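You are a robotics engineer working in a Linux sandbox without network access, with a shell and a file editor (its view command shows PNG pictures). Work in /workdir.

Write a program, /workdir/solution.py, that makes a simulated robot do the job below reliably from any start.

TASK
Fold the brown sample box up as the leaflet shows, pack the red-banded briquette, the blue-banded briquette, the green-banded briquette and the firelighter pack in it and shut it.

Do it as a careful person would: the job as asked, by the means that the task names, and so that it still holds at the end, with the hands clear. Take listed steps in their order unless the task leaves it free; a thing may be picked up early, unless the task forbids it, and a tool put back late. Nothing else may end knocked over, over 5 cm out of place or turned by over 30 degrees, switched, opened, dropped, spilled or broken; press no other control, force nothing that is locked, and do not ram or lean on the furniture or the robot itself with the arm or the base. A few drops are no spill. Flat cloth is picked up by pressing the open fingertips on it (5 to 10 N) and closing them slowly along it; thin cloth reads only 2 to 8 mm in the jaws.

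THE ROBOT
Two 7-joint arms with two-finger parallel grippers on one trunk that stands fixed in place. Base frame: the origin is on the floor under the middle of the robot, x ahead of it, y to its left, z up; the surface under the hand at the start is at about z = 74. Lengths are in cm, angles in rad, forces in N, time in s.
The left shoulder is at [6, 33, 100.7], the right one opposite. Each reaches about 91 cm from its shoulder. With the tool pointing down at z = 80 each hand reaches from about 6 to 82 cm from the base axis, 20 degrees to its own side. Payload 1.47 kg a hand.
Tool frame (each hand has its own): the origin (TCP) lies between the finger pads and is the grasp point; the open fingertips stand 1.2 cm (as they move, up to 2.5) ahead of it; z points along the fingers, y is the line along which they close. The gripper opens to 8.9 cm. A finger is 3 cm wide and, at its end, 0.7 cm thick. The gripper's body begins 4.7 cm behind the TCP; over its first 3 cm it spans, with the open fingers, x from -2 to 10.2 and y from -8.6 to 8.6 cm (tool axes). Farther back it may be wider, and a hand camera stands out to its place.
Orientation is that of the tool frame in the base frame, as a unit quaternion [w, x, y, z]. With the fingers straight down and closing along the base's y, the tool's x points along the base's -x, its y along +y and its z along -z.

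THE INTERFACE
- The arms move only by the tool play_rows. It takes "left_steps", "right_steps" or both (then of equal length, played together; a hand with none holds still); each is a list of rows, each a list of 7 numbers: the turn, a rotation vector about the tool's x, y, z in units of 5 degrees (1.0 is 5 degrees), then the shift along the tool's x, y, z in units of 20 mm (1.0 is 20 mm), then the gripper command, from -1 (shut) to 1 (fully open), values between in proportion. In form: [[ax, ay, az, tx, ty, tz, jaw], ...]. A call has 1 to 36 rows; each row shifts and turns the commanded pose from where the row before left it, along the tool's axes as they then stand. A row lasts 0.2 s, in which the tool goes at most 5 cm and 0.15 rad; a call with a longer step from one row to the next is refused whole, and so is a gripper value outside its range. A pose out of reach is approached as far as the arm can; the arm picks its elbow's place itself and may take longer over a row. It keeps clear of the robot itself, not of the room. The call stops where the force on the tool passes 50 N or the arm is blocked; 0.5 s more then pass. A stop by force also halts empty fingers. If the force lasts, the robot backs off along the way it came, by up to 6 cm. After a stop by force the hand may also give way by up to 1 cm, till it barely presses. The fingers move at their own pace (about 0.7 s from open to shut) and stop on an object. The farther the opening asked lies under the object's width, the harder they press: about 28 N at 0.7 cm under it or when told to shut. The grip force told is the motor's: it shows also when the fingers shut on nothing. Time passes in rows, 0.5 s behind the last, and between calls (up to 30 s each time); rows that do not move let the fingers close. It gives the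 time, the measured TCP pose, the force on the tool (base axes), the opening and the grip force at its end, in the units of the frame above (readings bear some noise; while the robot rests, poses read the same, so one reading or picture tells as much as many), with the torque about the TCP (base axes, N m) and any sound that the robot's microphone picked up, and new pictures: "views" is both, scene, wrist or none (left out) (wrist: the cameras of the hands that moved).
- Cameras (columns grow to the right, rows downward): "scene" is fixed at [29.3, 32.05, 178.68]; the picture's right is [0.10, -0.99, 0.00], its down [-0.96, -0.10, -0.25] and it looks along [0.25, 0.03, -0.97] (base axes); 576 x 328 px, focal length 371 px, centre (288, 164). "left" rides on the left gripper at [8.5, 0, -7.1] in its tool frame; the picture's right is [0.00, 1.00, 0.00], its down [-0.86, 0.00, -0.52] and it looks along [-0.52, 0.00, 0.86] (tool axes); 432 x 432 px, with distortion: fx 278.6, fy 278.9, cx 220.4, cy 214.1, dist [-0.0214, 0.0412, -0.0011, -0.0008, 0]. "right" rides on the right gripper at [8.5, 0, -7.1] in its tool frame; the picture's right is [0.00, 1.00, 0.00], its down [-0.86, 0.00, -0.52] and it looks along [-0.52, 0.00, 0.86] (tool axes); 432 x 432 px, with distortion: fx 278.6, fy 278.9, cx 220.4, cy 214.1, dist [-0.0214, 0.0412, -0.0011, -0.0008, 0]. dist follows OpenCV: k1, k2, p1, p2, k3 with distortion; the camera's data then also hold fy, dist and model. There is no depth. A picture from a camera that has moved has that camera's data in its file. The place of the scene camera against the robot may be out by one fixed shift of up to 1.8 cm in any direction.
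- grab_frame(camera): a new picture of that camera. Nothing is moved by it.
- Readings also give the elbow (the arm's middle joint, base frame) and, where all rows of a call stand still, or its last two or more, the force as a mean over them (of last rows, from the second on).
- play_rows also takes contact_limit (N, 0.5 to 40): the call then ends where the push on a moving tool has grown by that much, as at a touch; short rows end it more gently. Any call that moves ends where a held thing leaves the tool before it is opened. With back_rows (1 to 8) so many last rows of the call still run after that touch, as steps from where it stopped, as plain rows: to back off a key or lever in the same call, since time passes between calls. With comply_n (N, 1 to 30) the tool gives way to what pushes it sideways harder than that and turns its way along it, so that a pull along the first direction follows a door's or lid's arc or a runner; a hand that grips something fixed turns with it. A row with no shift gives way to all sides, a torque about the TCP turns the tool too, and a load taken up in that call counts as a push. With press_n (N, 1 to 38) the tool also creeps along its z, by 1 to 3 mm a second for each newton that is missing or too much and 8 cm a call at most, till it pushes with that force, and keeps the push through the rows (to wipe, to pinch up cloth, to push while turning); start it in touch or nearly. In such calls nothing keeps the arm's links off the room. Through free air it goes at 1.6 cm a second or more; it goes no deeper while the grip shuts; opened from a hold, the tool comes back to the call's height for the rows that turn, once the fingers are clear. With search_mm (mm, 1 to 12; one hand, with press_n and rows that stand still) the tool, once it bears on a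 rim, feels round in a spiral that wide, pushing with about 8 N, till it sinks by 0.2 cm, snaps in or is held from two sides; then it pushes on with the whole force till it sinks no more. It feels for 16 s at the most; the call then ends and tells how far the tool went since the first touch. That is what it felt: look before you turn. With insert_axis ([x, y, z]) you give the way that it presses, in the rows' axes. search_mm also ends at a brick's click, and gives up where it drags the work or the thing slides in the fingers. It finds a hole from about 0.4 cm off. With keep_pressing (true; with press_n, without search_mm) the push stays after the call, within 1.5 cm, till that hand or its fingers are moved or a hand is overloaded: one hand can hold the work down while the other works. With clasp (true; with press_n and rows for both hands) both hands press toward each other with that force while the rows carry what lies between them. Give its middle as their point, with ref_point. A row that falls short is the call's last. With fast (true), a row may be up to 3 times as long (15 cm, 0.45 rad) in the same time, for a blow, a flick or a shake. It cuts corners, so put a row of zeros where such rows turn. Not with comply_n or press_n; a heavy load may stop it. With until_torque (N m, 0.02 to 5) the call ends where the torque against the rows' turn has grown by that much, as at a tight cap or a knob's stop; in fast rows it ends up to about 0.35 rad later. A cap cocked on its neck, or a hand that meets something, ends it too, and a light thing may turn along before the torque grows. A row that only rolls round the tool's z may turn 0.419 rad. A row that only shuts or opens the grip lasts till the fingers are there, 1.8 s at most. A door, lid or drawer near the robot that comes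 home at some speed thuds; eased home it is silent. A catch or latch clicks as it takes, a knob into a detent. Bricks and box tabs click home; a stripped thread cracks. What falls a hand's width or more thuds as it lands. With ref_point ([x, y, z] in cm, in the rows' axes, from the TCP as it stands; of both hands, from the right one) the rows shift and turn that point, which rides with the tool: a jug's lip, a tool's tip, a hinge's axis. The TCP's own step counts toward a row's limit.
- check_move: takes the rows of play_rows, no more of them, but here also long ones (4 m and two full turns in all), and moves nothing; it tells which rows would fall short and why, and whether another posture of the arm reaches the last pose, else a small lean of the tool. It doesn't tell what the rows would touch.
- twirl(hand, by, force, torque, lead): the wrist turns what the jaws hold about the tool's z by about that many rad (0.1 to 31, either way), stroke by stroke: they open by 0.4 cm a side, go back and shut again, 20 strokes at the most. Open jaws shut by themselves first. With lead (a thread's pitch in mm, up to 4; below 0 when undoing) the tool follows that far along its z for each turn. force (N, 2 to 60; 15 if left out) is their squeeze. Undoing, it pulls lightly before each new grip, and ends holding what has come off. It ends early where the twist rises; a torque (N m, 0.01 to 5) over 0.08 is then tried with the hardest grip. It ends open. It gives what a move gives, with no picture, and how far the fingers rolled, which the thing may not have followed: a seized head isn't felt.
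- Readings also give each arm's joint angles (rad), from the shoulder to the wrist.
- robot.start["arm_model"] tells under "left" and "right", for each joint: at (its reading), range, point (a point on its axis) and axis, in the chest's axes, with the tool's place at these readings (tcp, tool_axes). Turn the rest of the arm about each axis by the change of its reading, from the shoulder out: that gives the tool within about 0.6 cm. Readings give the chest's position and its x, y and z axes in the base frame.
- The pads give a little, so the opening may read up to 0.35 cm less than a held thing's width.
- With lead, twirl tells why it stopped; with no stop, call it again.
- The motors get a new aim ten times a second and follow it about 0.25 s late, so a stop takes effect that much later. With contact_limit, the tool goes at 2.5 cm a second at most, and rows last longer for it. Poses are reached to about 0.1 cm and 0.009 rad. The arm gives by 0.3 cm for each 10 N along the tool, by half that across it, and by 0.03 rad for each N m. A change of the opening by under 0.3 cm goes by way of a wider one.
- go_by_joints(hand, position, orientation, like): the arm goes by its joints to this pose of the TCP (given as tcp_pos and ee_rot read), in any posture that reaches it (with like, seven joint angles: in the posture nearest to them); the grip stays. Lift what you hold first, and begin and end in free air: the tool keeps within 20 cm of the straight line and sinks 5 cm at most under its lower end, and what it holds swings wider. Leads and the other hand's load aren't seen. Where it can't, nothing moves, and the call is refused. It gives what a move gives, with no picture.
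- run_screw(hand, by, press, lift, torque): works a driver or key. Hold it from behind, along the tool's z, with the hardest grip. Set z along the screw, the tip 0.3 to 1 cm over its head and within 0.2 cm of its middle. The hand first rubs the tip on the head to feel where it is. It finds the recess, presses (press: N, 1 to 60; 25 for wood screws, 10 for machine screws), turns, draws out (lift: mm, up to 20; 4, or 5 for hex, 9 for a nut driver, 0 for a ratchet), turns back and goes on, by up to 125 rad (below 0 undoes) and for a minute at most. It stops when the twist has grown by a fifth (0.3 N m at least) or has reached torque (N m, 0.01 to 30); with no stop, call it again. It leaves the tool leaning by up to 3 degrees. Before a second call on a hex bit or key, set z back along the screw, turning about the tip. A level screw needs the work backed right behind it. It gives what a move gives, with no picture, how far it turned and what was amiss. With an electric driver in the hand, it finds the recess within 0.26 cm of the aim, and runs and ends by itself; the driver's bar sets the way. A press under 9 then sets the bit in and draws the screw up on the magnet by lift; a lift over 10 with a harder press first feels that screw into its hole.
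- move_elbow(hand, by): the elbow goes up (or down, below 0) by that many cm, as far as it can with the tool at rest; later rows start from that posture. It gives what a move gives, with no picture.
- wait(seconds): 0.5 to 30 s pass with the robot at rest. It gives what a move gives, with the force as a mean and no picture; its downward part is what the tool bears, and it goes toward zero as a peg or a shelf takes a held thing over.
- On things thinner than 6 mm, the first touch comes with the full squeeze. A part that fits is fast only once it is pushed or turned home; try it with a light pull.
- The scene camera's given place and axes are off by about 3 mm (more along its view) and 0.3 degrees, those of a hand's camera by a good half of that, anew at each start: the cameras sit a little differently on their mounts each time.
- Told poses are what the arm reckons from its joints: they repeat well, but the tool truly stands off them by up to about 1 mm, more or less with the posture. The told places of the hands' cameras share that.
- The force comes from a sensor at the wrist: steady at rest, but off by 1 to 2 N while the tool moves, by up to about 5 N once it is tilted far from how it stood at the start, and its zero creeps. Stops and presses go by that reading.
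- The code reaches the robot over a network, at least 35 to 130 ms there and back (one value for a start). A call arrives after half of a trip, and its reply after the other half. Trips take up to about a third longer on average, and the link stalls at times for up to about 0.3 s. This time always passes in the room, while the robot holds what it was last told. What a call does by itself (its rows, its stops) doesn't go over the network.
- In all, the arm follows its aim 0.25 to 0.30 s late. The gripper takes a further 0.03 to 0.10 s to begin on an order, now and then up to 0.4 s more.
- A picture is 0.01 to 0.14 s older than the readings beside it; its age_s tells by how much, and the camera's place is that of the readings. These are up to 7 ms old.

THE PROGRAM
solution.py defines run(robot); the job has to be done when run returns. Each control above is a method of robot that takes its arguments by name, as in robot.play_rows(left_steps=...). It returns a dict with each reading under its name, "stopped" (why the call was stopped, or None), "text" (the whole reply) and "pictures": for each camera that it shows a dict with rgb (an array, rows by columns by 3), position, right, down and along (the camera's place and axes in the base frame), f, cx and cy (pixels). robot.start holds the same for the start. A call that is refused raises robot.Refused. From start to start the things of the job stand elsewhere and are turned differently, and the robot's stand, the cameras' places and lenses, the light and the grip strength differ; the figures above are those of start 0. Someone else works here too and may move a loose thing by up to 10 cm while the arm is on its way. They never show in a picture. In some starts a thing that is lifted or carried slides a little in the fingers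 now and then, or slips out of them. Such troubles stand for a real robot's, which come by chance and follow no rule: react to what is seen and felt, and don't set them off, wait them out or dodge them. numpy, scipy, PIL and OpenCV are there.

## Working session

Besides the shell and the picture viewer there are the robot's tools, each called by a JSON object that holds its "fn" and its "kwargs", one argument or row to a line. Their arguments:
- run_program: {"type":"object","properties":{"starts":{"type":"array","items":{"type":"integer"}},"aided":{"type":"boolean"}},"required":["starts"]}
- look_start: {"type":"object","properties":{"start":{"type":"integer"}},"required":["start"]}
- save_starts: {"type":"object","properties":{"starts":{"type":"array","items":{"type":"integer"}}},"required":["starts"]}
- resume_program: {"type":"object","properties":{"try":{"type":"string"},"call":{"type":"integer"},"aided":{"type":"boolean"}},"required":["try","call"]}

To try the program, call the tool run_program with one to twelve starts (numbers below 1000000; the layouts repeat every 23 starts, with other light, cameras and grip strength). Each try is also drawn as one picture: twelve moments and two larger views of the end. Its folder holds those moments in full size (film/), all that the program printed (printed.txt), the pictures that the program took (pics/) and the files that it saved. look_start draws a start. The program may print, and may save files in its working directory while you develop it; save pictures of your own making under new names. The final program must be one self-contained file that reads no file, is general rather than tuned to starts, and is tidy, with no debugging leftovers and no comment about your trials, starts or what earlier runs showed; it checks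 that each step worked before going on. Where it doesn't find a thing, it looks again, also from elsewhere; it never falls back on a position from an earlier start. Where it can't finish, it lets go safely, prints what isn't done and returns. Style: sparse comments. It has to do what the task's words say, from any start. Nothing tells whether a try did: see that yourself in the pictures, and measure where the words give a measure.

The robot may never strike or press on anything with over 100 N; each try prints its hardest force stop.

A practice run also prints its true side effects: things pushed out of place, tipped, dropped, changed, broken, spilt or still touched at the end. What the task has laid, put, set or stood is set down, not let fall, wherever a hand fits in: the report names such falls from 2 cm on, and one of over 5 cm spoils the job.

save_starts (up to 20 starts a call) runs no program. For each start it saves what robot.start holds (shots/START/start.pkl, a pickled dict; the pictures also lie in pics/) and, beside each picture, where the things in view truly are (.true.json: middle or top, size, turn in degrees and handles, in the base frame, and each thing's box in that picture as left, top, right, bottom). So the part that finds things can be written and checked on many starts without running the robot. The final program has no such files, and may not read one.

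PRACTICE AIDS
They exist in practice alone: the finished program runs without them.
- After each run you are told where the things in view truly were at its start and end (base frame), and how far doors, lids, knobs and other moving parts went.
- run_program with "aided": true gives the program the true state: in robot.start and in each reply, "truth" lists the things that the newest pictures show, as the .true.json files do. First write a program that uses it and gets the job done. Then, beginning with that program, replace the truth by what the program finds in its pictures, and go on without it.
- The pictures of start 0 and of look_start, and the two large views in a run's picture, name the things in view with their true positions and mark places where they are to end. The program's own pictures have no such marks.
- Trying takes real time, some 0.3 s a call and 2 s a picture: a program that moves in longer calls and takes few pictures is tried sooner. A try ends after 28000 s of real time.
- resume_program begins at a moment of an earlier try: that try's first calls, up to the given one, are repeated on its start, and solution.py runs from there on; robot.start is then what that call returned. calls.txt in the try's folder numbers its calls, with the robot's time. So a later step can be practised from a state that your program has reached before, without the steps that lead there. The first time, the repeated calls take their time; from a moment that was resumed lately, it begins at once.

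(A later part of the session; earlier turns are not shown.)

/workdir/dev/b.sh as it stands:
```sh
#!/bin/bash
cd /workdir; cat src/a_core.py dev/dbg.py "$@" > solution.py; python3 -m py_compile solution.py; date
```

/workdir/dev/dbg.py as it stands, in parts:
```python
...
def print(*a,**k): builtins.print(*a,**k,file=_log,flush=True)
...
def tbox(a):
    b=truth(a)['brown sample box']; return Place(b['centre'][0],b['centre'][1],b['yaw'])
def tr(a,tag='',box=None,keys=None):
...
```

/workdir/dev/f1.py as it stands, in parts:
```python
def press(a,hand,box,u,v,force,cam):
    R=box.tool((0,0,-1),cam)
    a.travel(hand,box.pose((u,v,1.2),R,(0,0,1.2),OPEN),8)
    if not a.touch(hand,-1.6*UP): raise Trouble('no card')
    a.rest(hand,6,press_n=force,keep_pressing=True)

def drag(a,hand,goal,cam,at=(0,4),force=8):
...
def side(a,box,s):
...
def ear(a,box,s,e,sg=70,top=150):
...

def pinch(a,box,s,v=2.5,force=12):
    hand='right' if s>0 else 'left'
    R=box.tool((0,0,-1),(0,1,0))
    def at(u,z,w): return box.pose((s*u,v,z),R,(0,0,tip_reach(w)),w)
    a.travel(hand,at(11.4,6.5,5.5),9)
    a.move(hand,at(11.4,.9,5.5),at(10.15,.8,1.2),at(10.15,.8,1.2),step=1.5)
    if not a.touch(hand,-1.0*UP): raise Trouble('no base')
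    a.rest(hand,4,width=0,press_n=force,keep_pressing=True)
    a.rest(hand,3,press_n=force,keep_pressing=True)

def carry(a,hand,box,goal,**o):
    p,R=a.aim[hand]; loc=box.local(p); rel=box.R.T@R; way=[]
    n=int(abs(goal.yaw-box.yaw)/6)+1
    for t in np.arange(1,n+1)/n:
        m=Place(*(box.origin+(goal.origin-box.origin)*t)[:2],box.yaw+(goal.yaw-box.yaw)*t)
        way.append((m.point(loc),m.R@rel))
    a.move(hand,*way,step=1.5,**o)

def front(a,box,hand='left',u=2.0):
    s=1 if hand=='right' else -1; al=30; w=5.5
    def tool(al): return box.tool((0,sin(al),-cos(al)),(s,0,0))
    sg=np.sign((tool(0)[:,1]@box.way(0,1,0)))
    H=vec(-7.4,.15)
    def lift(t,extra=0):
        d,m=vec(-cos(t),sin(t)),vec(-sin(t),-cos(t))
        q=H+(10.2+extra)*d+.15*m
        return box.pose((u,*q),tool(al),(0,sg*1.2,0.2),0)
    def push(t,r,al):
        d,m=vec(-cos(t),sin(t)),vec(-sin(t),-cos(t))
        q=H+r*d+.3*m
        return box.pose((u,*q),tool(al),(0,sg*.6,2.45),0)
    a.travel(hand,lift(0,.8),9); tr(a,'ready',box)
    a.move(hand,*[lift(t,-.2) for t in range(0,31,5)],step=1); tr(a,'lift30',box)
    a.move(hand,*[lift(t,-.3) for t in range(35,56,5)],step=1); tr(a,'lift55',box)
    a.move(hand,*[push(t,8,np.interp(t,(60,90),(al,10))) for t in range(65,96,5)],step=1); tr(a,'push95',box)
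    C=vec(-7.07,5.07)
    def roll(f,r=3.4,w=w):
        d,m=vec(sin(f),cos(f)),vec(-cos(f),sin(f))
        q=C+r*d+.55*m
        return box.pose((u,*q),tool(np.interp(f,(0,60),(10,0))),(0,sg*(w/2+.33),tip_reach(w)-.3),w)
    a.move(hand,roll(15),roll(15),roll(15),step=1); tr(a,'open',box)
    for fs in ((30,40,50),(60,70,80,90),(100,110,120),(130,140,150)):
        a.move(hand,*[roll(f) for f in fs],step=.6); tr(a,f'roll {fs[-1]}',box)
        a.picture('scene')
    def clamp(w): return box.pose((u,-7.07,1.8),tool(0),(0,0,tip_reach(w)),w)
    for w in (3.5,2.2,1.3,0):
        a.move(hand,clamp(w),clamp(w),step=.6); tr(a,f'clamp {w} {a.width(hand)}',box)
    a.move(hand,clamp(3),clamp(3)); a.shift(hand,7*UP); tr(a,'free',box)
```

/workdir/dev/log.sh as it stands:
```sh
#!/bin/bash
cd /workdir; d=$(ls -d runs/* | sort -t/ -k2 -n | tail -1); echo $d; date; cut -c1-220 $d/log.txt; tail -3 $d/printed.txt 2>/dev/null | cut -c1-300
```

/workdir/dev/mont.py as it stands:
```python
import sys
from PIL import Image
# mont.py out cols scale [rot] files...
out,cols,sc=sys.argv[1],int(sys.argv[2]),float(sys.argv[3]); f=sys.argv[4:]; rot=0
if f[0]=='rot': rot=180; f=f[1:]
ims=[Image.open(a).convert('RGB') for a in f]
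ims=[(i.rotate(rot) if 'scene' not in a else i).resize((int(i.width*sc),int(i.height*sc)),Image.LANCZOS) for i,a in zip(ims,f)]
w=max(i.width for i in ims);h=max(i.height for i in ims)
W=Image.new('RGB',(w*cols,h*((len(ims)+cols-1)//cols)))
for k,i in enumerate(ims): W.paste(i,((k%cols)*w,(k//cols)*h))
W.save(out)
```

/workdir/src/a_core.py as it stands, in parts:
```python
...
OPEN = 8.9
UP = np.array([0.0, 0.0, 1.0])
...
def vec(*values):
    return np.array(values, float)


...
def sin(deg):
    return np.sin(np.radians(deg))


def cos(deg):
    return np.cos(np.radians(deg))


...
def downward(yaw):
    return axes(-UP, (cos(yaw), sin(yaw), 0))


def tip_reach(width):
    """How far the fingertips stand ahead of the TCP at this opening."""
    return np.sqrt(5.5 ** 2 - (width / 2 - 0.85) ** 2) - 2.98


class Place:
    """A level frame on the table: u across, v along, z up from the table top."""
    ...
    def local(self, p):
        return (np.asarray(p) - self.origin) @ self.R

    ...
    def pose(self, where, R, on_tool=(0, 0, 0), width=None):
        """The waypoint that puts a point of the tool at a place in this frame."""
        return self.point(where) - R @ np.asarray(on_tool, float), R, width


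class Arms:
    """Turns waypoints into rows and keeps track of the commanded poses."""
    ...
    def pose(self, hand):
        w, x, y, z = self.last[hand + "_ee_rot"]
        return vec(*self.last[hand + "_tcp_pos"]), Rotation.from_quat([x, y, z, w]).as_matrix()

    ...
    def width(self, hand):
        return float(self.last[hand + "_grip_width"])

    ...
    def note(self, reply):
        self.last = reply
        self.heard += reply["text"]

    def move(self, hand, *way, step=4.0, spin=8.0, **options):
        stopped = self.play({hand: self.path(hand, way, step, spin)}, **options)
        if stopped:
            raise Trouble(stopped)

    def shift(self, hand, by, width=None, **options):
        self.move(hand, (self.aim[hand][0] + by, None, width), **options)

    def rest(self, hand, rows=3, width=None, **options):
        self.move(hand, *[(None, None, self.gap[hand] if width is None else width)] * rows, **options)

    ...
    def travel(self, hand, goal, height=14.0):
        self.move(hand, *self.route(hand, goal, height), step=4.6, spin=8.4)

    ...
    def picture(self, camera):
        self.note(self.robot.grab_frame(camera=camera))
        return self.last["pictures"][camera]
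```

View /workdir/runs/017_start0/film.png

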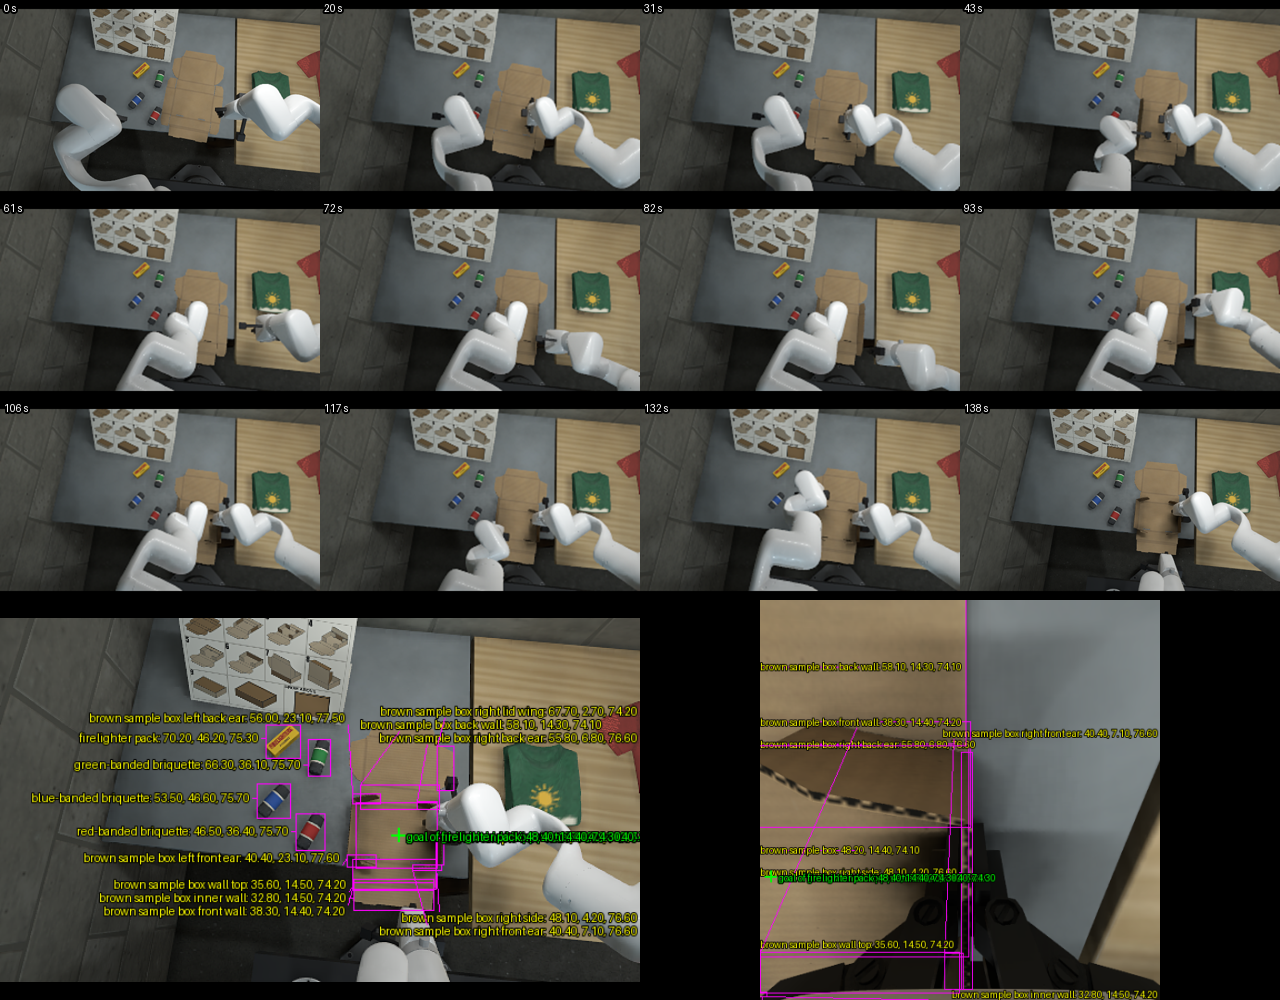

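```bash
cd /workdir && python3 - <<'E'
e=open('dev/f1.py').read()
e=e.replace("def front(a,box,hand='left',u=2.0):\n    s=1 if hand=='right' else -1;","def front(a,box,hand='right',u=-2.0):\n    s=-1;")
e=e.replace("    C=vec(-7.07,5.07)\n","    C=vec(-7.07,5.07)\n")
e=e.replace("        return box.pose((u,*q),tool(al),(0,sg*.6,2.45),0)","        return box.pose((np.interp(t,(60,85),(u,2.5)),*q),tool(al),(0,sg*.6,2.45),0)")
e=e.replace("return box.pose((u,*q),tool(np.interp(f","return box.pose((2.5,*q),tool(np.interp(f").replace("box.pose((u,-7.07,1.8)","box.pose((2.5,-7.07,1.8)")
e=e.replace("def pinch(a,box,s,v=2.5","def pinch(a,box,s,v=3.5")
open('dev/f1.py','w').write(e)
E
cat > dev/e10.py <<'E'

def run(robot):
    a=Arms(robot); box=tbox(a); tr(a)
    a.travel('right',(vec(42,-12,92),downward(90),0))
    box=drag(a,'left',Place(43.3,14.3,-90),(-1,0,0),(-3,7))
    press(a,'left',box,-4,1.5,15,(-1,0,0)); box=tbox(a); tr(a,'hold',box)
    side(a,box,1)
    a.shift('left',3*UP)
    a.travel('left',(vec(42,36,90),downward(0),0))
    press(a,'right',box,5,1.5,15,(1,0,0)); box=tbox(a); tr(a,'pressed',box)
    side(a,box,-1)
    for e in (-1,1): ear(a,box,-1,e)
    pinch(a,box,-1); box=tbox(a); tr(a,'pinched',box); print(box.local(a.pose('left')[0]),a.width('left'))
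    a.shift('right',9*UP)
    for e in (1,-1): ear(a,box,1,e)
    a.picture('scene')
    carry(a,'left',box,Place(48,14.3,-90),press_n=3); a.rest('left',5,press_n=12,keep_pressing=True); box=tbox(a); tr(a,'moved',box)
    front(a,box)
    a.picture('scene')
E
dev/b.sh dev/f1.py dev/e10.py
```

```text
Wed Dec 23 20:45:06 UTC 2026
```

{"fn": "run_program", "kwargs": {
  "starts": [0],
  "aided": true
}}

```text
start 0: the program ran to its end; ended at 156 s after 79 calls; force stops 0; side effects: sample box is still touched; sample box inner is still touched; sample box left side is still touched; picture: runs/019_start0/film.png
truly, at the start (base frame, cm): brown sample box middle [54.4, 17.7, 74.1], turned -95.0 degrees; red-banded briquette middle [46.5, 36.4, 75.7], turned -24.0 degrees; brown sample box inside top [54.5, 17.6, 74.3], turned -95.0 degrees; blue-banded briquette middle [53.5, 46.6, 75.7], turned -35.0 degrees; green-banded briquette middle [66.3, 36.1, 75.7], turned -9.0 degrees; firelighter pack middle [70.2, 46.2, 75.3], turned -40.0 degrees; brown sample box right front ear middle [43.3, 6.0, 74.1], turned to -0.0 degrees (shut 90.0, open 0.0); brown sample box right side middle [53.2, 5.1, 74.1], turned to 0.0 degrees (shut 90.0, open 0.0); brown sample box front wall middle [44.5, 18.5, 74.1], turned to -0.0 degrees (shut 90.0, open 0.0); brown sample box wall top middle [41.7, 18.8, 74.1], turned to -0.0 degrees (shut 90.0, open 0.0); brown sample box inner wall middle [39.0, 19.0, 74.1], turned to -0.0 degrees (shut 90.0, open 0.0); brown sample box right back ear middle [63.0, 4.2, 74.1], turned to 0.0 degrees (shut 90.0, open 0.0); brown sample box back wall middle [64.2, 16.8, 74.1], turned to -0.0 degrees (shut 90.0, open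 0.0); brown sample box left front ear middle [45.5, 31.1, 74.1], turned to -0.0 degrees (shut 90.0, open 0.0); brown sample box right lid wing middle [72.8, 4.4, 74.1], turned to 0.0 degrees (shut 90.0, open 0.0); brown sample box left side middle [55.5, 30.2, 74.1], turned to 0.0 degrees (shut 90.0, open 0.0)
truly, at the end (base frame, cm): brown sample box middle [48.5, 14.1, 74.1], turned -90.0 degrees; red-banded briquette middle [46.5, 36.4, 75.7], turned -24.0 degrees; brown sample box inside top [48.6, 14.1, 74.3], turned -90.0 degrees; blue-banded briquette middle [53.5, 46.6, 75.7], turned -35.0 degrees; green-banded briquette middle [66.3, 36.1, 75.7], turned -9.0 degrees; firelighter pack middle [70.2, 46.2, 75.3], turned -40.0 degrees; brown sample box left side middle [48.4, 24.2, 76.6], turned to 90.0 degrees (shut 90.0, open 0.0); brown sample box inner wall middle [41.7, 14.0, 81.0], turned to 3.4 degrees (shut 90.0, open 0.0); brown sample box left back ear middle [56.1, 21.6, 76.6], turned to 77.9 degrees (shut 90.0, open 0.0); brown sample box wall top middle [39.8, 14.0, 79.1], turned to 61.2 degrees (shut 90.0, open 0.0); brown sample box front wall middle [40.3, 14.0, 76.5], turned to 71.5 degrees (shut 90.0, open 0.0); brown sample box left front ear middle [41.3, 21.2, 76.6], turned to 88.6 degrees (shut 90.0, open 0.0); brown sample box back wall middle [58.3, 14.1, 74.1], turned to 0.1 degrees (shut 90.0, open 0.0); brown sample box right side middle [48.6, 3.0, 76.4], turned to 67.8 degrees (shut 90.0, open 0.0); brown sample box left lid wing middle [67.9, 25.8, 74.2], turned to 0.2 degrees (shut 90.0, open 0.0); brown sample box right back ear middle [56.3, 5.5, 77.4], turned to 76.4 degrees (shut 90.0, open 0.0)
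truly, parts that move: brown sample box right front ear turns from 90 (shut) to 0 (open) degrees: -0 at the start, -0 to 146.4 on the way, 85.2 at the end; brown sample box right side turns from 90 (shut) to 0 (open) degrees: 0 at the start, 0 to 132.9 on the way, 67.8 at the end; brown sample box front wall turns from 90 (shut) to 0 (open) degrees: -0 at the start, -0.3 to 90.6 on the way, 71.5 at the end; brown sample box wall top turns from 90 (shut) to 0 (open) degrees: -0 at the start, -0.8 to 80.8 on the way, 61.2 at the end; brown sample box inner wall turns from 90 (shut) to 0 (open) degrees: -0 at the start, -1 to 13.2 on the way, 3.4 at the end; brown sample box right back ear turns from 90 (shut) to 0 (open) degrees: 0 at the start, 0 to 148.2 on the way, 76.4 at the end; brown sample box back wall turns from 90 (shut) to 0 (open) degrees: -0 at the start, -0 to 0.1 on the way, 0.1 at the end; brown sample box left front ear turns from 90 (shut) to 0 (open) degrees: -0 at the start, -0.3 to 146.7 on the way, 88.6 at the end
```

```bash
cd /workdir && dev/log.sh
```

```text
runs/019_start0
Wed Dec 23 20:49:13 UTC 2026
0s  box(54.4,17.7,-95)
14s drag box(46.8,13.9,-92) lF[3.6 1.4 8.3]
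  moved [-13.28  -4.86  -0.08] at [-1.38  1.59  1.41]
16s drag box(44.2,14.3,-91) lF[ 3.8 -0.4  8.3]
  moved [-4.36  0.63  0.02] at [-1.55 -0.15  1.43]
17s drag box(43.5,14.3,-90) lF[ 3.7 -0.3  8.7]
  moved [-1.11 -0.03  0.  ] at [-1.52 -0.53  1.43]
23s hold box(43.5,14.3,-90) lF[-0.2 -3.7 15.6]
25s ready box(43.5,14.3,-90) lF[-0.2 -3.1 15.1]
27s side 20 box(43.5,14.3,-90) RS=17 lF[-0.9 -2.2 14.6] rF[ 4.7 -0.9 -3.2]
29s side 60 box(43.5,14.4,-90) RS=59 lF[-1.1 -1.9 14.9] rF[ 3.9 -0.4 -0.5]
31s side 109 box(43.5,14.4,-90) RS=107 lF[-1.2 -1.9 14.8] rF[ 3.3 -1.1  0.7]
33s side 135 box(43.5,14.4,-90) RS=133 lF[-1.4 -1.6 14.9] rF[ 3.4 -0.5  0.9]
34s free box(43.5,14.4,-90) RS=68 lF[-1.4 -1.9 14.7]
50s pressed box(43.7,14.5,-90) RS=68 rF[ 3.4 -2.8 14.8]
54s ready box(43.7,14.5,-90) RS=68 rF[ 2.4 -1.9 14.4]
55s side 20 box(43.7,14.5,-90) RS=68 LS=19 lF[-7.4 -0.7 -2.2] rF[ 3.7 -1.8 14.3]
57s side 60 box(43.7,14.5,-90) RS=68 LS=62 lF[-3.3  0.  -1.1] rF[ 3.8 -1.7 14.5]
59s side 109 box(43.7,14.4,-90) RS=68 LS=109 lF[-3.8  0.8 -0.4] rF[ 3.7 -1.7 14.4]
61s side 135 box(43.7,14.4,-90) RS=68 LS=134 lF[-3.8 -0.3  1.4] rF[ 3.6 -1.6 14.4]
63s free box(43.7,14.5,-90) RS=68 LS=69 rF[ 3.6 -1.8 14.4]
72s ear 90 box(43.8,14.5,-90) RS=68 LS=76 LFE=100 lF[-0.4 -0.9  0. ] rF[ 2.2 -1.5 15.3]
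75s ear 150 box(43.8,14.5,-90) RS=68 LS=67 LFE=147 rF[ 2.2 -1.3 14.9]
77s free box(43.8,14.6,-90) RS=68 LS=64 LFE=76 rF[ 1.5 -1.  14.3]
82s ear 90 box(43.8,14.6,-90) RS=68 LS=77 LBE=111 lF[-0.1  1.4  0.5] rF[ 1.7 -1.  14.5]
85s ear 150 box(43.8,14.6,-90) RS=68 LS=67 LFE=76 LBE=150 lF[0.5 0.7 0.2] rF[ 1.6 -1.1 14.7]
87s free box(43.8,14.6,-90) RS=68 LS=64 LFE=76 LBE=78 rF[ 1.3 -0.8 14.3]
97s pinched box(43.9,14.6,-90) RS=68 LS=91 LFE=76 LBE=78 lF[-3.  -4.5 11.8] rF[ 1.8 -1.  15.8]
[-10.02   3.31   2.74] 0.29
104s ear 90 box(44.0,14.5,-90) RS=75 LS=90 LFE=76 RBE=106 LBE=78 lF[-1.1 -2.2 12. ] rF[0.2 1.2 0.2]
107s ear 150 box(44.0,14.5,-90) RS=66 LS=90 LFE=76 RBE=148 LBE=78 lF[-1.1 -1.8 11.8]
109s free box(44.0,14.5,-90) RS=63 LS=90 LFE=76 RBE=77 LBE=78 lF[-1.  -1.6 11.2]
114s ear 90 box(44.0,14.5,-90) RS=76 LS=90 RFE=102 LFE=76 RBE=77 LBE=78 lF[-1.1 -1.5 12.1] rF[ 0.2 -0.9  0.2]
117s ear 150 box(44.1,14.5,-90) RS=66 LS=90 RFE=146 LFE=76 RBE=77 LBE=78 lF[-1.3 -0.8 10.7]
119s free box(44.1,14.5,-90) RS=64 LS=90 RFE=76 LFE=76 LBE=78 lF[-0.4 -1.6 12.6]
122s moved box(48.0,14.2,-90) RS=64 LS=90 RFE=76 LFE=76 LBE=78 lF[-0.2 -4.6 12.4]
128s ready box(48.1,14.1,-90) LS=90 RFE=76 LFE=76 LBE=78 lF[ 0.4 -1.8 10.2]
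130s lift30 box(48.3,14.1,-90) LS=89 RFE=76 LFE=77 LBE=78 FW=16 WT=13 IW=12 lF[-0.8  0.1 11.6] rF[ 0.7 -2.9 -2.1]
132s lift55 box(48.4,14.1,-90) LS=90 RFE=76 LFE=86 LBE=78 FW=42 WT=17 IW=9 lF[-0.5  1.2 11.5] rF[ 0.1 -2.9 -0.4]
135s push95 box(48.5,14.1,-90) RS=63 LS=90 RFE=89 LFE=89 LBE=78 FW=87 WT=12 IW=4 lF[ 0.1  0.4 13.5] rF[-0.5 -1.8  0.6]
136s open box(48.5,14.1,-90) RS=63 LS=90 RFE=94 LFE=90 LBE=78 FW=90 WT=13 IW=6 lF[ 0.4  1.3 12.1] rF[ 0.3 -1.5  1.1]
138s roll 50 box(48.5,14.1,-90) RS=63 LS=90 RFE=99 LFE=90 LBE=78 FW=91 WT=22 IW=12 lF[ 0.5  2.2 10.5] rF[ 0.4 -1.9  3.4]
140s roll 90 box(48.5,14.1,-90) RS=63 LS=90 RFE=103 LFE=90 LBE=78 FW=91 WT=31 IW=13 lF[ 0.3  1.1 12.5] rF[-0.9 -1.8  4.9]
142s roll 120 box(48.5,14.1,-90) RS=66 LS=90 RFE=109 LFE=90 RBE=76 LBE=78 FW=90 WT=44 IW=12 lF[ 0.   0.9 12.7] rF[-0.5 -0.8  5.9]
144s roll 150 box(48.5,14.1,-90) RS=71 LS=90 RFE=103 LFE=89 LBE=78 FW=75 WT=70 IW=12 lF[ 0.   0.  14.1] rF[0.2 1.6 7.5]
146s clamp 3.5 3.96 box(48.5,14.1,-90) RS=74 LS=90 RFE=111 LFE=89 RBE=76 LBE=78 FW=77 WT=76 IW=10 lF[ 0.2  0.1 13.1] rF[ 1.1 -0.8 10.7]
148s clamp 2.2 3.31 box(48.5,14.1,-90) RS=77 LS=90 RFE=117 LFE=89 RBE=76 LBE=78 FW=82 WT=76 IW=9 lF[ 0.4  1.3 10.1] rF[0.4 0.5 9.7]
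149s clamp 1.3 3.31 box(48.5,14.1,-90) RS=77 LS=90 RFE=117 LFE=89 RBE=76 LBE=78 FW=82 WT=76 IW=9 lF[-0.2  1.1 14.4] rF[0.1 0.6 9.1]
150s clamp 0 3.31 box(48.5,14.1,-90) RS=77 LS=90 RFE=117 LFE=89 RBE=76 LBE=78 FW=82 WT=77 IW=9 lF[ 0.4  1.2 10.1] rF[ 1.2 -0.1 11.5]
156s free box(48.5,14.1,-90) RS=68 LS=90 RFE=85 LFE=89 LBE=78 FW=72 WT=61 IW=3 lF[ 0.   1.1 12.6] rF[-0.3 -0.8  0.8]
```

```bash
cd /workdir && ls runs/019_start0/pics runs/019_start0/film; sed -n 60,79p runs/019_start0/calls.txt | tr '\n' ';'; python3 - <<'E'
from PIL import Image
import glob
f=sorted(glob.glob('/workdir/runs/019_start0/pics/*scene.png'))[2:]
W=Image.new('RGB',(3*420,2*420))
for k,a in enumerate(f[:6]):
    W.paste(Image.open(a).crop((280,140,420,280)).resize((420,420),Image.LANCZOS),((k%3)*420,(k//3)*420))
W.save('/workdir/tmp/a.png')
E
```

```text
runs/019_start0/film:
00_0s.png
01_21s.png
02_33s.png
03_54s.png
04_69s.png
05_87s.png
06_99s.png
07_117s.png
08_128s.png
09_141s.png
10_145s.png
11_156s.png

runs/019_start0/pics:
000_left.json
000_left.png
000_right.json
000_right.png
000_scene.json
000_scene.png
073_scene.json
073_scene.png
084_scene.json
084_scene.png
086_scene.json
086_scene.png
088_scene.json
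088_scene.png
090_scene.json
090_scene.png
100_scene.json
100_scene.png
60 131.7 s play_rows;61 134.9 s play_rows;62 136.5 s play_rows;63 138.3 s play_rows;64 138.4 s grab_frame;65 140.5 s play_rows;66 140.6 s grab_frame;67 142.5 s play_rows;68 142.6 s grab_frame;69 144.5 s play_rows;70 144.6 s grab_frame;71 146.4 s play_rows;72 148.2 s play_rows;73 149.2 s play_rows;74 150.2 s play_rows;75 152.2 s play_rows;76 153.1 s play_rows;77 154.2 s play_rows;78 155.8 s play_rows;79 155.9 s grab_frame;
```

View /workdir/tmp/a.png

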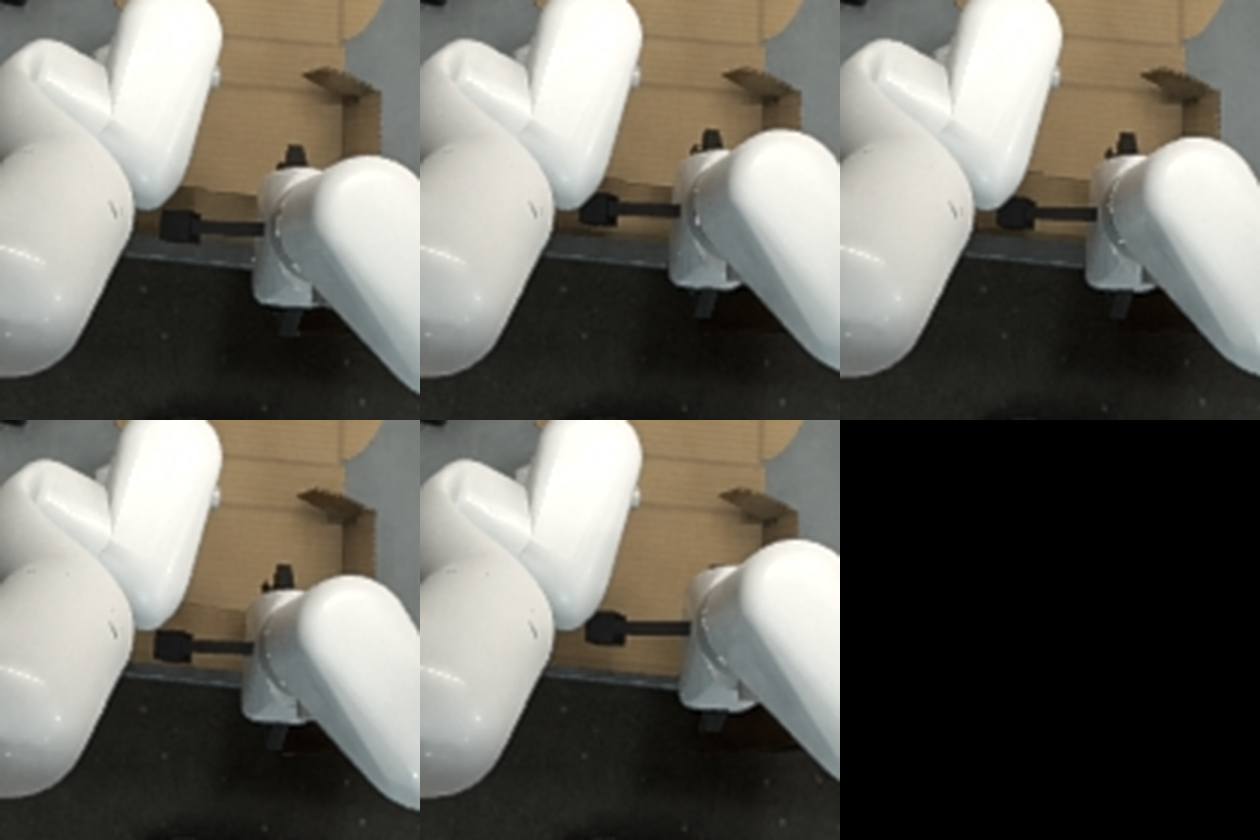

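```bash
cd /workdir && sed -n 52,60p runs/019_start0/calls.txt | tr '\n' ';'; python3 - <<'E'
e=open('/workdir/dev/f1.py').read()
e=e.replace("        a.picture('scene')\n    def clamp","        a.picture('right'); print('   ',box.local(a.pose(hand)[0]),box.local(a.aim[hand][0]),a.width(hand))\n    def clamp")
e=e.replace("tr(a,'open',box)","tr(a,'open',box); a.picture('right')")
open('/workdir/dev/f1.py','w').write(e)
E
cat > dev/e12.py <<'E'

def run(robot):
    a=Arms(robot); box=tbox(a); tr(a)
    front(a,box)
    a.picture('right')
E
dev/b.sh dev/f1.py dev/e12.py
```

```text
52 114.5 s play_rows;53 116.7 s play_rows;54 118.9 s play_rows;55 119.1 s grab_frame;56 120.3 s play_rows;57 122.0 s play_rows;58 128.0 s play_rows;59 130.0 s play_rows;60 131.7 s play_rows;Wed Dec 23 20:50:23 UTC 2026
```

{"fn": "resume_program", "kwargs": {
  "try": "019_start0",
  "call": 57,
  "aided": true
}}

```text
start 0: the program crashed; ended at 139 s after 8 calls; force stops 0; side effects: sample box is still touched; sample box left side is still touched; sample box inner is still touched; picture: runs/020_start0/film.png
truly, at the start (base frame, cm): brown sample box middle [54.4, 17.7, 74.1], turned -95.0 degrees; red-banded briquette middle [46.5, 36.4, 75.7], turned -24.0 degrees; brown sample box inside top [54.5, 17.6, 74.3], turned -95.0 degrees; blue-banded briquette middle [53.5, 46.6, 75.7], turned -35.0 degrees; green-banded briquette middle [66.3, 36.1, 75.7], turned -9.0 degrees; firelighter pack middle [70.2, 46.2, 75.3], turned -40.0 degrees; brown sample box right front ear middle [43.3, 6.0, 74.1], turned to -0.0 degrees (shut 90.0, open 0.0); brown sample box right side middle [53.2, 5.1, 74.1], turned to 0.0 degrees (shut 90.0, open 0.0); brown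 sample box front wall middle [44.5, 18.5, 74.1], turned to -0.0 degrees (shut 90.0, open 0.0); brown sample box wall top middle [41.7, 18.8, 74.1], turned to -0.0 degrees (shut 90.0, open 0.0); brown sample box inner wall middle [39.0, 19.0, 74.1], turned to -0.0 degrees (shut 90.0, open 0.0); brown sample box right back ear middle [63.0, 4.2, 74.1], turned to 0.0 degrees (shut 90.0, open 0.0); brown sample box back wall middle [64.2, 16.8, 74.1], turned to -0.0 degrees (shut 90.0, open 0.0); brown sample box left front ear middle [45.5, 31.1, 74.1], turned to -0.0 degrees (shut 90.0, open 0.0); brown sample box right lid wing middle [72.8, 4.4, 74.1], turned to 0.0 degrees (shut 90.0, open 0.0); brown sample box left side middle [55.5, 30.2, 74.1], turned to 0.0 degrees (shut 90.0, open 0.0)
truly, at the end (base frame, cm): brown sample box middle [48.6, 14.1, 74.1], turned -89.0 degrees; red-banded briquette middle [46.5, 36.4, 75.7], turned -24.0 degrees; brown sample box inside top [48.7, 14.1, 74.3], turned -89.0 degrees; blue-banded briquette middle [53.5, 46.6, 75.7], turned -35.0 degrees; green-banded briquette middle [66.3, 36.1, 75.7], turned -9.0 degrees; firelighter pack middle [70.2, 46.2, 75.3], turned -40.0 degrees; brown sample box left side middle [48.5, 24.2, 76.6], turned to 90.0 degrees (shut 90.0, open 0.0); brown sample box inner wall middle [42.9, 14.0, 81.6], turned to 11.9 degrees (shut 90.0, open 0.0); brown sample box wall top middle [41.4, 14.0, 79.4], turned to 23.8 degrees (shut 90.0, open 0.0); brown sample box left back ear middle [56.1, 21.6, 76.6], turned to 77.9 degrees (shut 90.0, open 0.0); brown sample box front wall middle [41.2, 14.0, 76.6], turned to 90.6 degrees (shut 90.0, open 0.0); brown sample box left front ear middle [41.4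, 21.2, 76.6], turned to 90.1 degrees (shut 90.0, open 0.0); brown sample box back wall middle [58.4, 14.2, 74.1], turned to 0.1 degrees (shut 90.0, open 0.0); brown sample box right side middle [48.7, 2.8, 76.4], turned to 63.1 degrees (shut 90.0, open 0.0); brown sample box left lid wing middle [68.0, 25.8, 74.2], turned to 0.2 degrees (shut 90.0, open 0.0); brown sample box right back ear middle [56.4, 5.3, 77.5], turned to 76.4 degrees (shut 90.0, open 0.0)
truly, parts that move: brown sample box right front ear turns from 90 (shut) to 0 (open) degrees: -0 at the start, -0 to 146.4 on the way, 99.6 at the end; brown sample box right side turns from 90 (shut) to 0 (open) degrees: 0 at the start, 0 to 132.9 on the way, 63.1 at the end; brown sample box front wall turns from 90 (shut) to 0 (open) degrees: -0 at the start, -0.3 to 90.6 on the way, 90.6 at the end; brown sample box wall top turns from 90 (shut) to 0 (open) degrees: -0 at the start, -1 to 24.1 on the way, 23.8 at the end; brown sample box inner wall turns from 90 (shut) to 0 (open) degrees: -0 at the start, -1.2 to 12.3 on the way, 11.9 at the end; brown sample box right back ear turns from 90 (shut) to 0 (open) degrees: 0 at the start, 0 to 148.2 on the way, 76.4 at the end; brown sample box back wall turns from 90 (shut) to 0 (open) degrees: -0 at the start, -0 to 0.1 on the way, 0.1 at the end; brown sample box left front ear turns from 90 (shut) to 0 (open) degrees: -0 at the start, -0.3 to 146.7 on the way, 90.1 at the end
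Traceback (most recent call last):
  File "solution.py", line 325, in run
    front(a,box)
    ~~~~~^^^^^^^
  File "solution.py", line 317, in front
    a.picture('right'); print('   ',box.local(a.pose(hand)[0]),box.local(a.aim[hand][0]),a.width(hand))
                                              ~~~~~~^^^^^^
  File "solution.py", line 96, in pose
    w, x, y, z = self.last[hand + "_ee_rot"]
                 ~~~~~~~~~^^^^^^^^^^^^^^^^^^
KeyError: 'right_ee_rot'
```

```bash
cd /workdir && dev/log.sh; python3 dev/mont.py tmp/a.png 3 1 rot $(ls runs/020*/pics/*right.png | tail -6)
```

```text
runs/020_start0
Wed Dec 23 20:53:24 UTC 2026
122s  box(48.0,14.2,-90) RS=64 LS=90 RFE=76 LFE=76 LBE=78 lF[-4.6  0.2 12.4]
128s ready box(48.1,14.1,-90) LS=90 RFE=76 LFE=76 LBE=78 lF[ 0.3 -2.4 11. ]
130s lift30 box(48.4,14.1,-90) LS=89 RFE=76 LFE=77 LBE=78 FW=16 WT=13 IW=11 lF[ 0.   0.2 11.4] rF[ 0.8 -3.2 -2. ]
132s lift55 box(48.5,14.1,-90) LS=90 RFE=76 LFE=86 LBE=78 FW=40 WT=19 IW=9 lF[-1.   2.5 10.3] rF[ 0.5 -3.  -0.4]
135s push95 box(48.6,14.1,-90) RS=63 LS=90 RFE=89 LFE=89 LBE=78 FW=86 WT=13 IW=4 lF[-0.1  0.2 13.3] rF[ 0.2 -1.6  1. ]
136s open box(48.6,14.1,-89) RS=63 LS=90 RFE=93 LFE=90 LBE=78 FW=90 WT=14 IW=6 lF[ 0.2  1.3 12.4] rF[ 0.1 -1.6  0.6]
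138s roll 50 box(48.6,14.1,-89) RS=63 LS=90 RFE=100 LFE=90 LBE=78 FW=91 WT=24 IW=12 lF[ 0.   1.1 12.7] rF[ 0.3 -1.9  3.7]
    w, x, y, z = self.last[hand + "_ee_rot"]
                 ~~~~~~~~~^^^^^^^^^^^^^^^^^^
KeyError: 'right_ee_rot'
```

View /workdir/tmp/a.png

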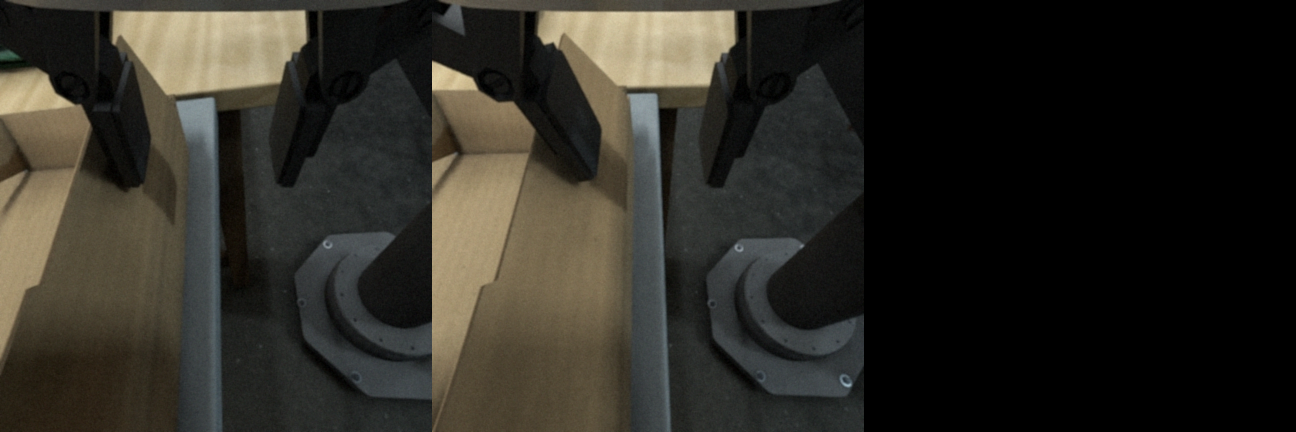

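```bash
cd /workdir
python3 - <<'E'
s=open('/workdir/src/a_core.py').read()
s=s.replace('''        self.note(self.robot.grab_frame(camera=camera))
        return self.last["pictures"][camera]''','''        return self.robot.grab_frame(camera=camera)["pictures"][camera]''')
open('/workdir/src/a_core.py','w').write(s)
e=open('/workdir/dev/f1.py').read()
i=e.index("    def roll(f"); j=e.index("    def clamp")
e=e[:i]+'''    def roll(f,w=0,r=3.4):
        d,m=vec(sin(f),cos(f)),vec(-cos(f),sin(f))
        q=C+r*d+(.55 if f<100 else .7)*m
        return box.pose((2.5,*q),tool(np.interp(f,(0,60),(10,0))),(0,sg*(w/2+.33),tip_reach(w)-.3),w)
    for fs in ((15,25,35,45),(55,65,75,80),(85,90,95),(100,105)):
        a.move(hand,*[roll(f) for f in fs],step=.4); tr(a,f'roll {fs[-1]}',box)
    a.picture('right')
    a.move(hand,*[roll(105,w) for w in (.5,1,1.5,2,2.5,3,3.5,4,4.5)]); tr(a,'open',box); a.picture('right')
    for fs in ((110,115,120),(125,130,135),(140,145,150)):
        a.move(hand,*[roll(f,1.2+3.4*sin(f)) for f in fs],step=.4); tr(a,f'roll {fs[-1]}',box)
        a.picture('right'); print('   ',box.local(a.pose(hand)[0]),box.local(a.aim[hand][0]),a.width(hand))
'''+e[j:]
e=e.replace("(3.5,2.2,1.3,0)","(2.2,1.3,0)")
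open('/workdir/dev/f1.py','w').write(e)
E
dev/b.sh dev/f1.py dev/e12.py
```

```text
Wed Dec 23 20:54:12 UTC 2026
```

{"fn": "resume_program", "kwargs": {
  "try": "019_start0",
  "call": 57,
  "aided": true
}}

```text
start 0: the program ran to its end; ended at 157 s after 24 calls; force stops 0; side effects: sample box is still touched; sample box inner is still touched; sample box left side is still touched; picture: runs/021_start0/film.png
truly, at the start (base frame, cm): brown sample box middle [54.4, 17.7, 74.1], turned -95.0 degrees; red-banded briquette middle [46.5, 36.4, 75.7], turned -24.0 degrees; brown sample box inside top [54.5, 17.6, 74.3], turned -95.0 degrees; blue-banded briquette middle [53.5, 46.6, 75.7], turned -35.0 degrees; green-banded briquette middle [66.3, 36.1, 75.7], turned -9.0 degrees; firelighter pack middle [70.2, 46.2, 75.3], turned -40.0 degrees; brown sample box right front ear middle [43.3, 6.0, 74.1], turned to -0.0 degrees (shut 90.0, open 0.0); brown sample box right side middle [53.2, 5.1, 74.1], turned to 0.0 degrees (shut 90.0, open 0.0); brown sample box front wall middle [44.5, 18.5, 74.1], turned to -0.0 degrees (shut 90.0, open 0.0); brown sample box wall top middle [41.7, 18.8, 74.1], turned to -0.0 degrees (shut 90.0, open 0.0); brown sample box inner wall middle [39.0, 19.0, 74.1], turned to -0.0 degrees (shut 90.0, open 0.0); brown sample box right back ear middle [63.0, 4.2, 74.1], turned to 0.0 degrees (shut 90.0, open 0.0); brown sample box back wall middle [64.2, 16.8, 74.1], turned to -0.0 degrees (shut 90.0, open 0.0); brown sample box left front ear middle [45.5, 31.1, 74.1], turned to -0.0 degrees (shut 90.0, open 0.0); brown sample box right lid wing middle [72.8, 4.4, 74.1], turned to 0.0 degrees (shut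 90.0, open 0.0); brown sample box left side middle [55.5, 30.2, 74.1], turned to 0.0 degrees (shut 90.0, open 0.0)
truly, at the end (base frame, cm): brown sample box middle [48.6, 14.1, 74.1], turned -90.0 degrees; red-banded briquette middle [46.5, 36.4, 75.7], turned -24.0 degrees; brown sample box inside top [48.7, 14.1, 74.3], turned -90.0 degrees; blue-banded briquette middle [53.5, 46.6, 75.7], turned -35.0 degrees; green-banded briquette middle [66.3, 36.1, 75.7], turned -9.0 degrees; firelighter pack middle [70.2, 46.2, 75.3], turned -40.0 degrees; brown sample box left side middle [48.5, 24.3, 76.6], turned to 90.0 degrees (shut 90.0, open 0.0); brown sample box inner wall middle [39.0, 14.1, 81.0], turned to 1.5 degrees (shut 90.0, open 0.0); brown sample box left back ear middle [56.1, 21.6, 76.6], turned to 77.9 degrees (shut 90.0, open 0.0); brown sample box wall top middle [38.2, 14.0, 78.3], turned to 53.6 degrees (shut 90.0, open 0.0); brown sample box front wall middle [39.6, 14.1, 76.1], turned to 51.8 degrees (shut 90.0, open 0.0); brown sample box right front ear middle [40.8, 5.6, 77.5], turned to 75.9 degrees (shut 90.0, open 0.0); brown sample box left front ear middle [41.3, 21.3, 76.6], turned to 87.4 degrees (shut 90.0, open 0.0); brown sample box back wall middle [58.4, 14.2, 74.1], turned to 0.1 degrees (shut 90.0, open 0.0); brown sample box right side middle [48.6, 3.1, 76.4], turned to 68.0 degrees (shut 90.0, open 0.0); brown sample box left lid wing middle [68.0, 25.8, 74.2], turned to 0.2 degrees (shut 90.0, open 0.0)
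truly, parts that move: brown sample box right front ear turns from 90 (shut) to 0 (open) degrees: -0 at the start, -0 to 133.2 on the way, 75.9 at the end; brown sample box right side turns from 90 (shut) to 0 (open) degrees: 0 at the start, 0 to 91.8 on the way, 68 at the end; brown sample box front wall turns from 90 (shut) to 0 (open) degrees: -0 at the start, -0 to 91.4 on the way, 51.8 at the end; brown sample box wall top turns from 90 (shut) to 0 (open) degrees: -0 at the start, -0.8 to 92.2 on the way, 53.6 at the end; brown sample box inner wall turns from 90 (shut) to 0 (open) degrees: -0 at the start, -0.9 to 12.8 on the way, 1.5 at the end; brown sample box right back ear turns from 90 (shut) to 0 (open) degrees: 0 at the start, 0 to 76.4 on the way, 76.4 at the end; brown sample box back wall turns from 90 (shut) to 0 (open) degrees: -0 at the start, -0 to 0.1 on the way, 0.1 at the end; brown sample box left front ear turns from 90 (shut) to 0 (open) degrees: -0 at the start, -0 to 112.1 on the way, 87.4 at the end
```

```bash
cd /workdir && dev/log.sh; python3 dev/mont.py tmp/a.png 3 1 rot $(ls runs/021*/pics/*right.png | tail -6)
```

```text
runs/021_start0
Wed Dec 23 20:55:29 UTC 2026
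122s  box(48.0,14.2,-90) RS=64 LS=90 RFE=76 LFE=76 LBE=78 lF[-4.6  0.2 12.4]
128s ready box(48.1,14.2,-90) LS=90 RFE=76 LFE=76 LBE=78 lF[ 0.3 -1.9 10.7]
130s lift30 box(48.4,14.2,-90) LS=89 RFE=76 LFE=77 LBE=78 FW=16 WT=14 IW=12 lF[-0.8  0.3 11.7] rF[ 0.1 -2.5 -2.3]
132s lift55 box(48.5,14.1,-90) LS=90 RFE=76 LFE=86 LBE=78 FW=42 WT=16 IW=8 lF[-0.6  0.7 13.5] rF[ 0.6 -2.7 -0.5]
135s push95 box(48.5,14.1,-89) RS=63 LS=90 RFE=89 LFE=89 LBE=78 FW=87 WT=12 IW=4 lF[ 0.4  1.4 12.3] rF[ 0.3 -1.6  1. ]
137s roll 45 box(48.6,14.1,-89) RS=63 LS=90 RFE=101 LFE=91 LBE=78 FW=91 WT=27 IW=13 lF[ 0.2  2.  11.7] rF[ 1.4 -4.7  1.7]
139s roll 80 box(48.6,14.1,-89) RS=70 LS=90 RFE=120 LFE=104 RBE=76 LBE=78 FW=91 WT=57 IW=13 lF[ 0.4  1.8 12.6] rF[ 1.4 -5.3  5.8]
140s roll 95 box(48.6,14.1,-89) RS=78 LS=90 RFE=129 LFE=110 RBE=76 LBE=78 FW=91 WT=69 IW=12 lF[ 0.4  1.9 11.8] rF[ 2.5 -5.2  9.9]
141s roll 105 box(48.6,14.1,-89) RS=82 LS=90 RFE=133 LFE=112 RBE=76 LBE=78 FW=91 WT=74 IW=11 lF[ 0.   2.3 12. ] rF[ 3.8 -5.9 13.3]
144s open box(48.6,14.1,-89) RS=83 LS=90 RFE=133 LFE=90 RBE=76 LBE=78 FW=90 WT=76 IW=10 lF[ 0.5  1.4 10.2] rF[-0.3  2.3  8.1]
145s roll 120 box(48.6,14.1,-89) RS=92 LS=90 RFE=128 LFE=89 RBE=76 LBE=78 FW=84 WT=91 IW=10 lF[ 0.3  0.6 13.1] rF[ 0.6  2.7 10.7]
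    [ 2.29 -5.56  6.96] [ 2.5  -6.18  6.06] 4.32
147s roll 135 box(48.6,14.1,-89) RS=92 LS=90 RFE=128 LFE=89 RBE=76 LBE=78 FW=83 WT=91 IW=10 lF[ 0.5  2.9 10.8] rF[ 6.  -1.5 23.6]
    [ 2.27 -5.61  6.99] [ 2.5 -6.3  5.3] 4.18
148s roll 150 box(48.6,14.1,-89) RS=92 LS=90 RFE=128 LFE=89 RBE=76 LBE=78 FW=84 WT=91 IW=10 lF[0.4 2.8 9. ] rF[ 9.3 -2.5 32.3]
    [ 2.28 -5.65  6.99] [ 2.5  -6.54  4.66] 4.07
149s clamp 2.2 4.03 box(48.6,14.1,-89) RS=92 LS=90 RFE=128 LFE=89 RBE=76 LBE=78 FW=84 WT=91 IW=9 lF[-0.2  1.9  9.8] rF[11.1  1.7 37.3]
150s clamp 1.3 4.03 box(48.6,14.1,-89) RS=92 LS=90 RFE=128 LFE=89 RBE=76 LBE=78 FW=83 WT=92 IW=9 lF[-0.5  3.  10.7] rF[11.1  1.6 36.8]
151s clamp 0 4.03 box(48.6,14.1,-89) RS=92 LS=90 RFE=128 LFE=89 RBE=76 LBE=78 FW=83 WT=92 IW=9 lF[-0.4  1.1 12.3] rF[10.9  1.6 36.9]
157s free box(48.6,14.1,-90) RS=68 LS=90 RFE=76 LFE=87 LBE=78 FW=52 WT=54 IW=2 lF[-0.3  1.9 11.6]
```

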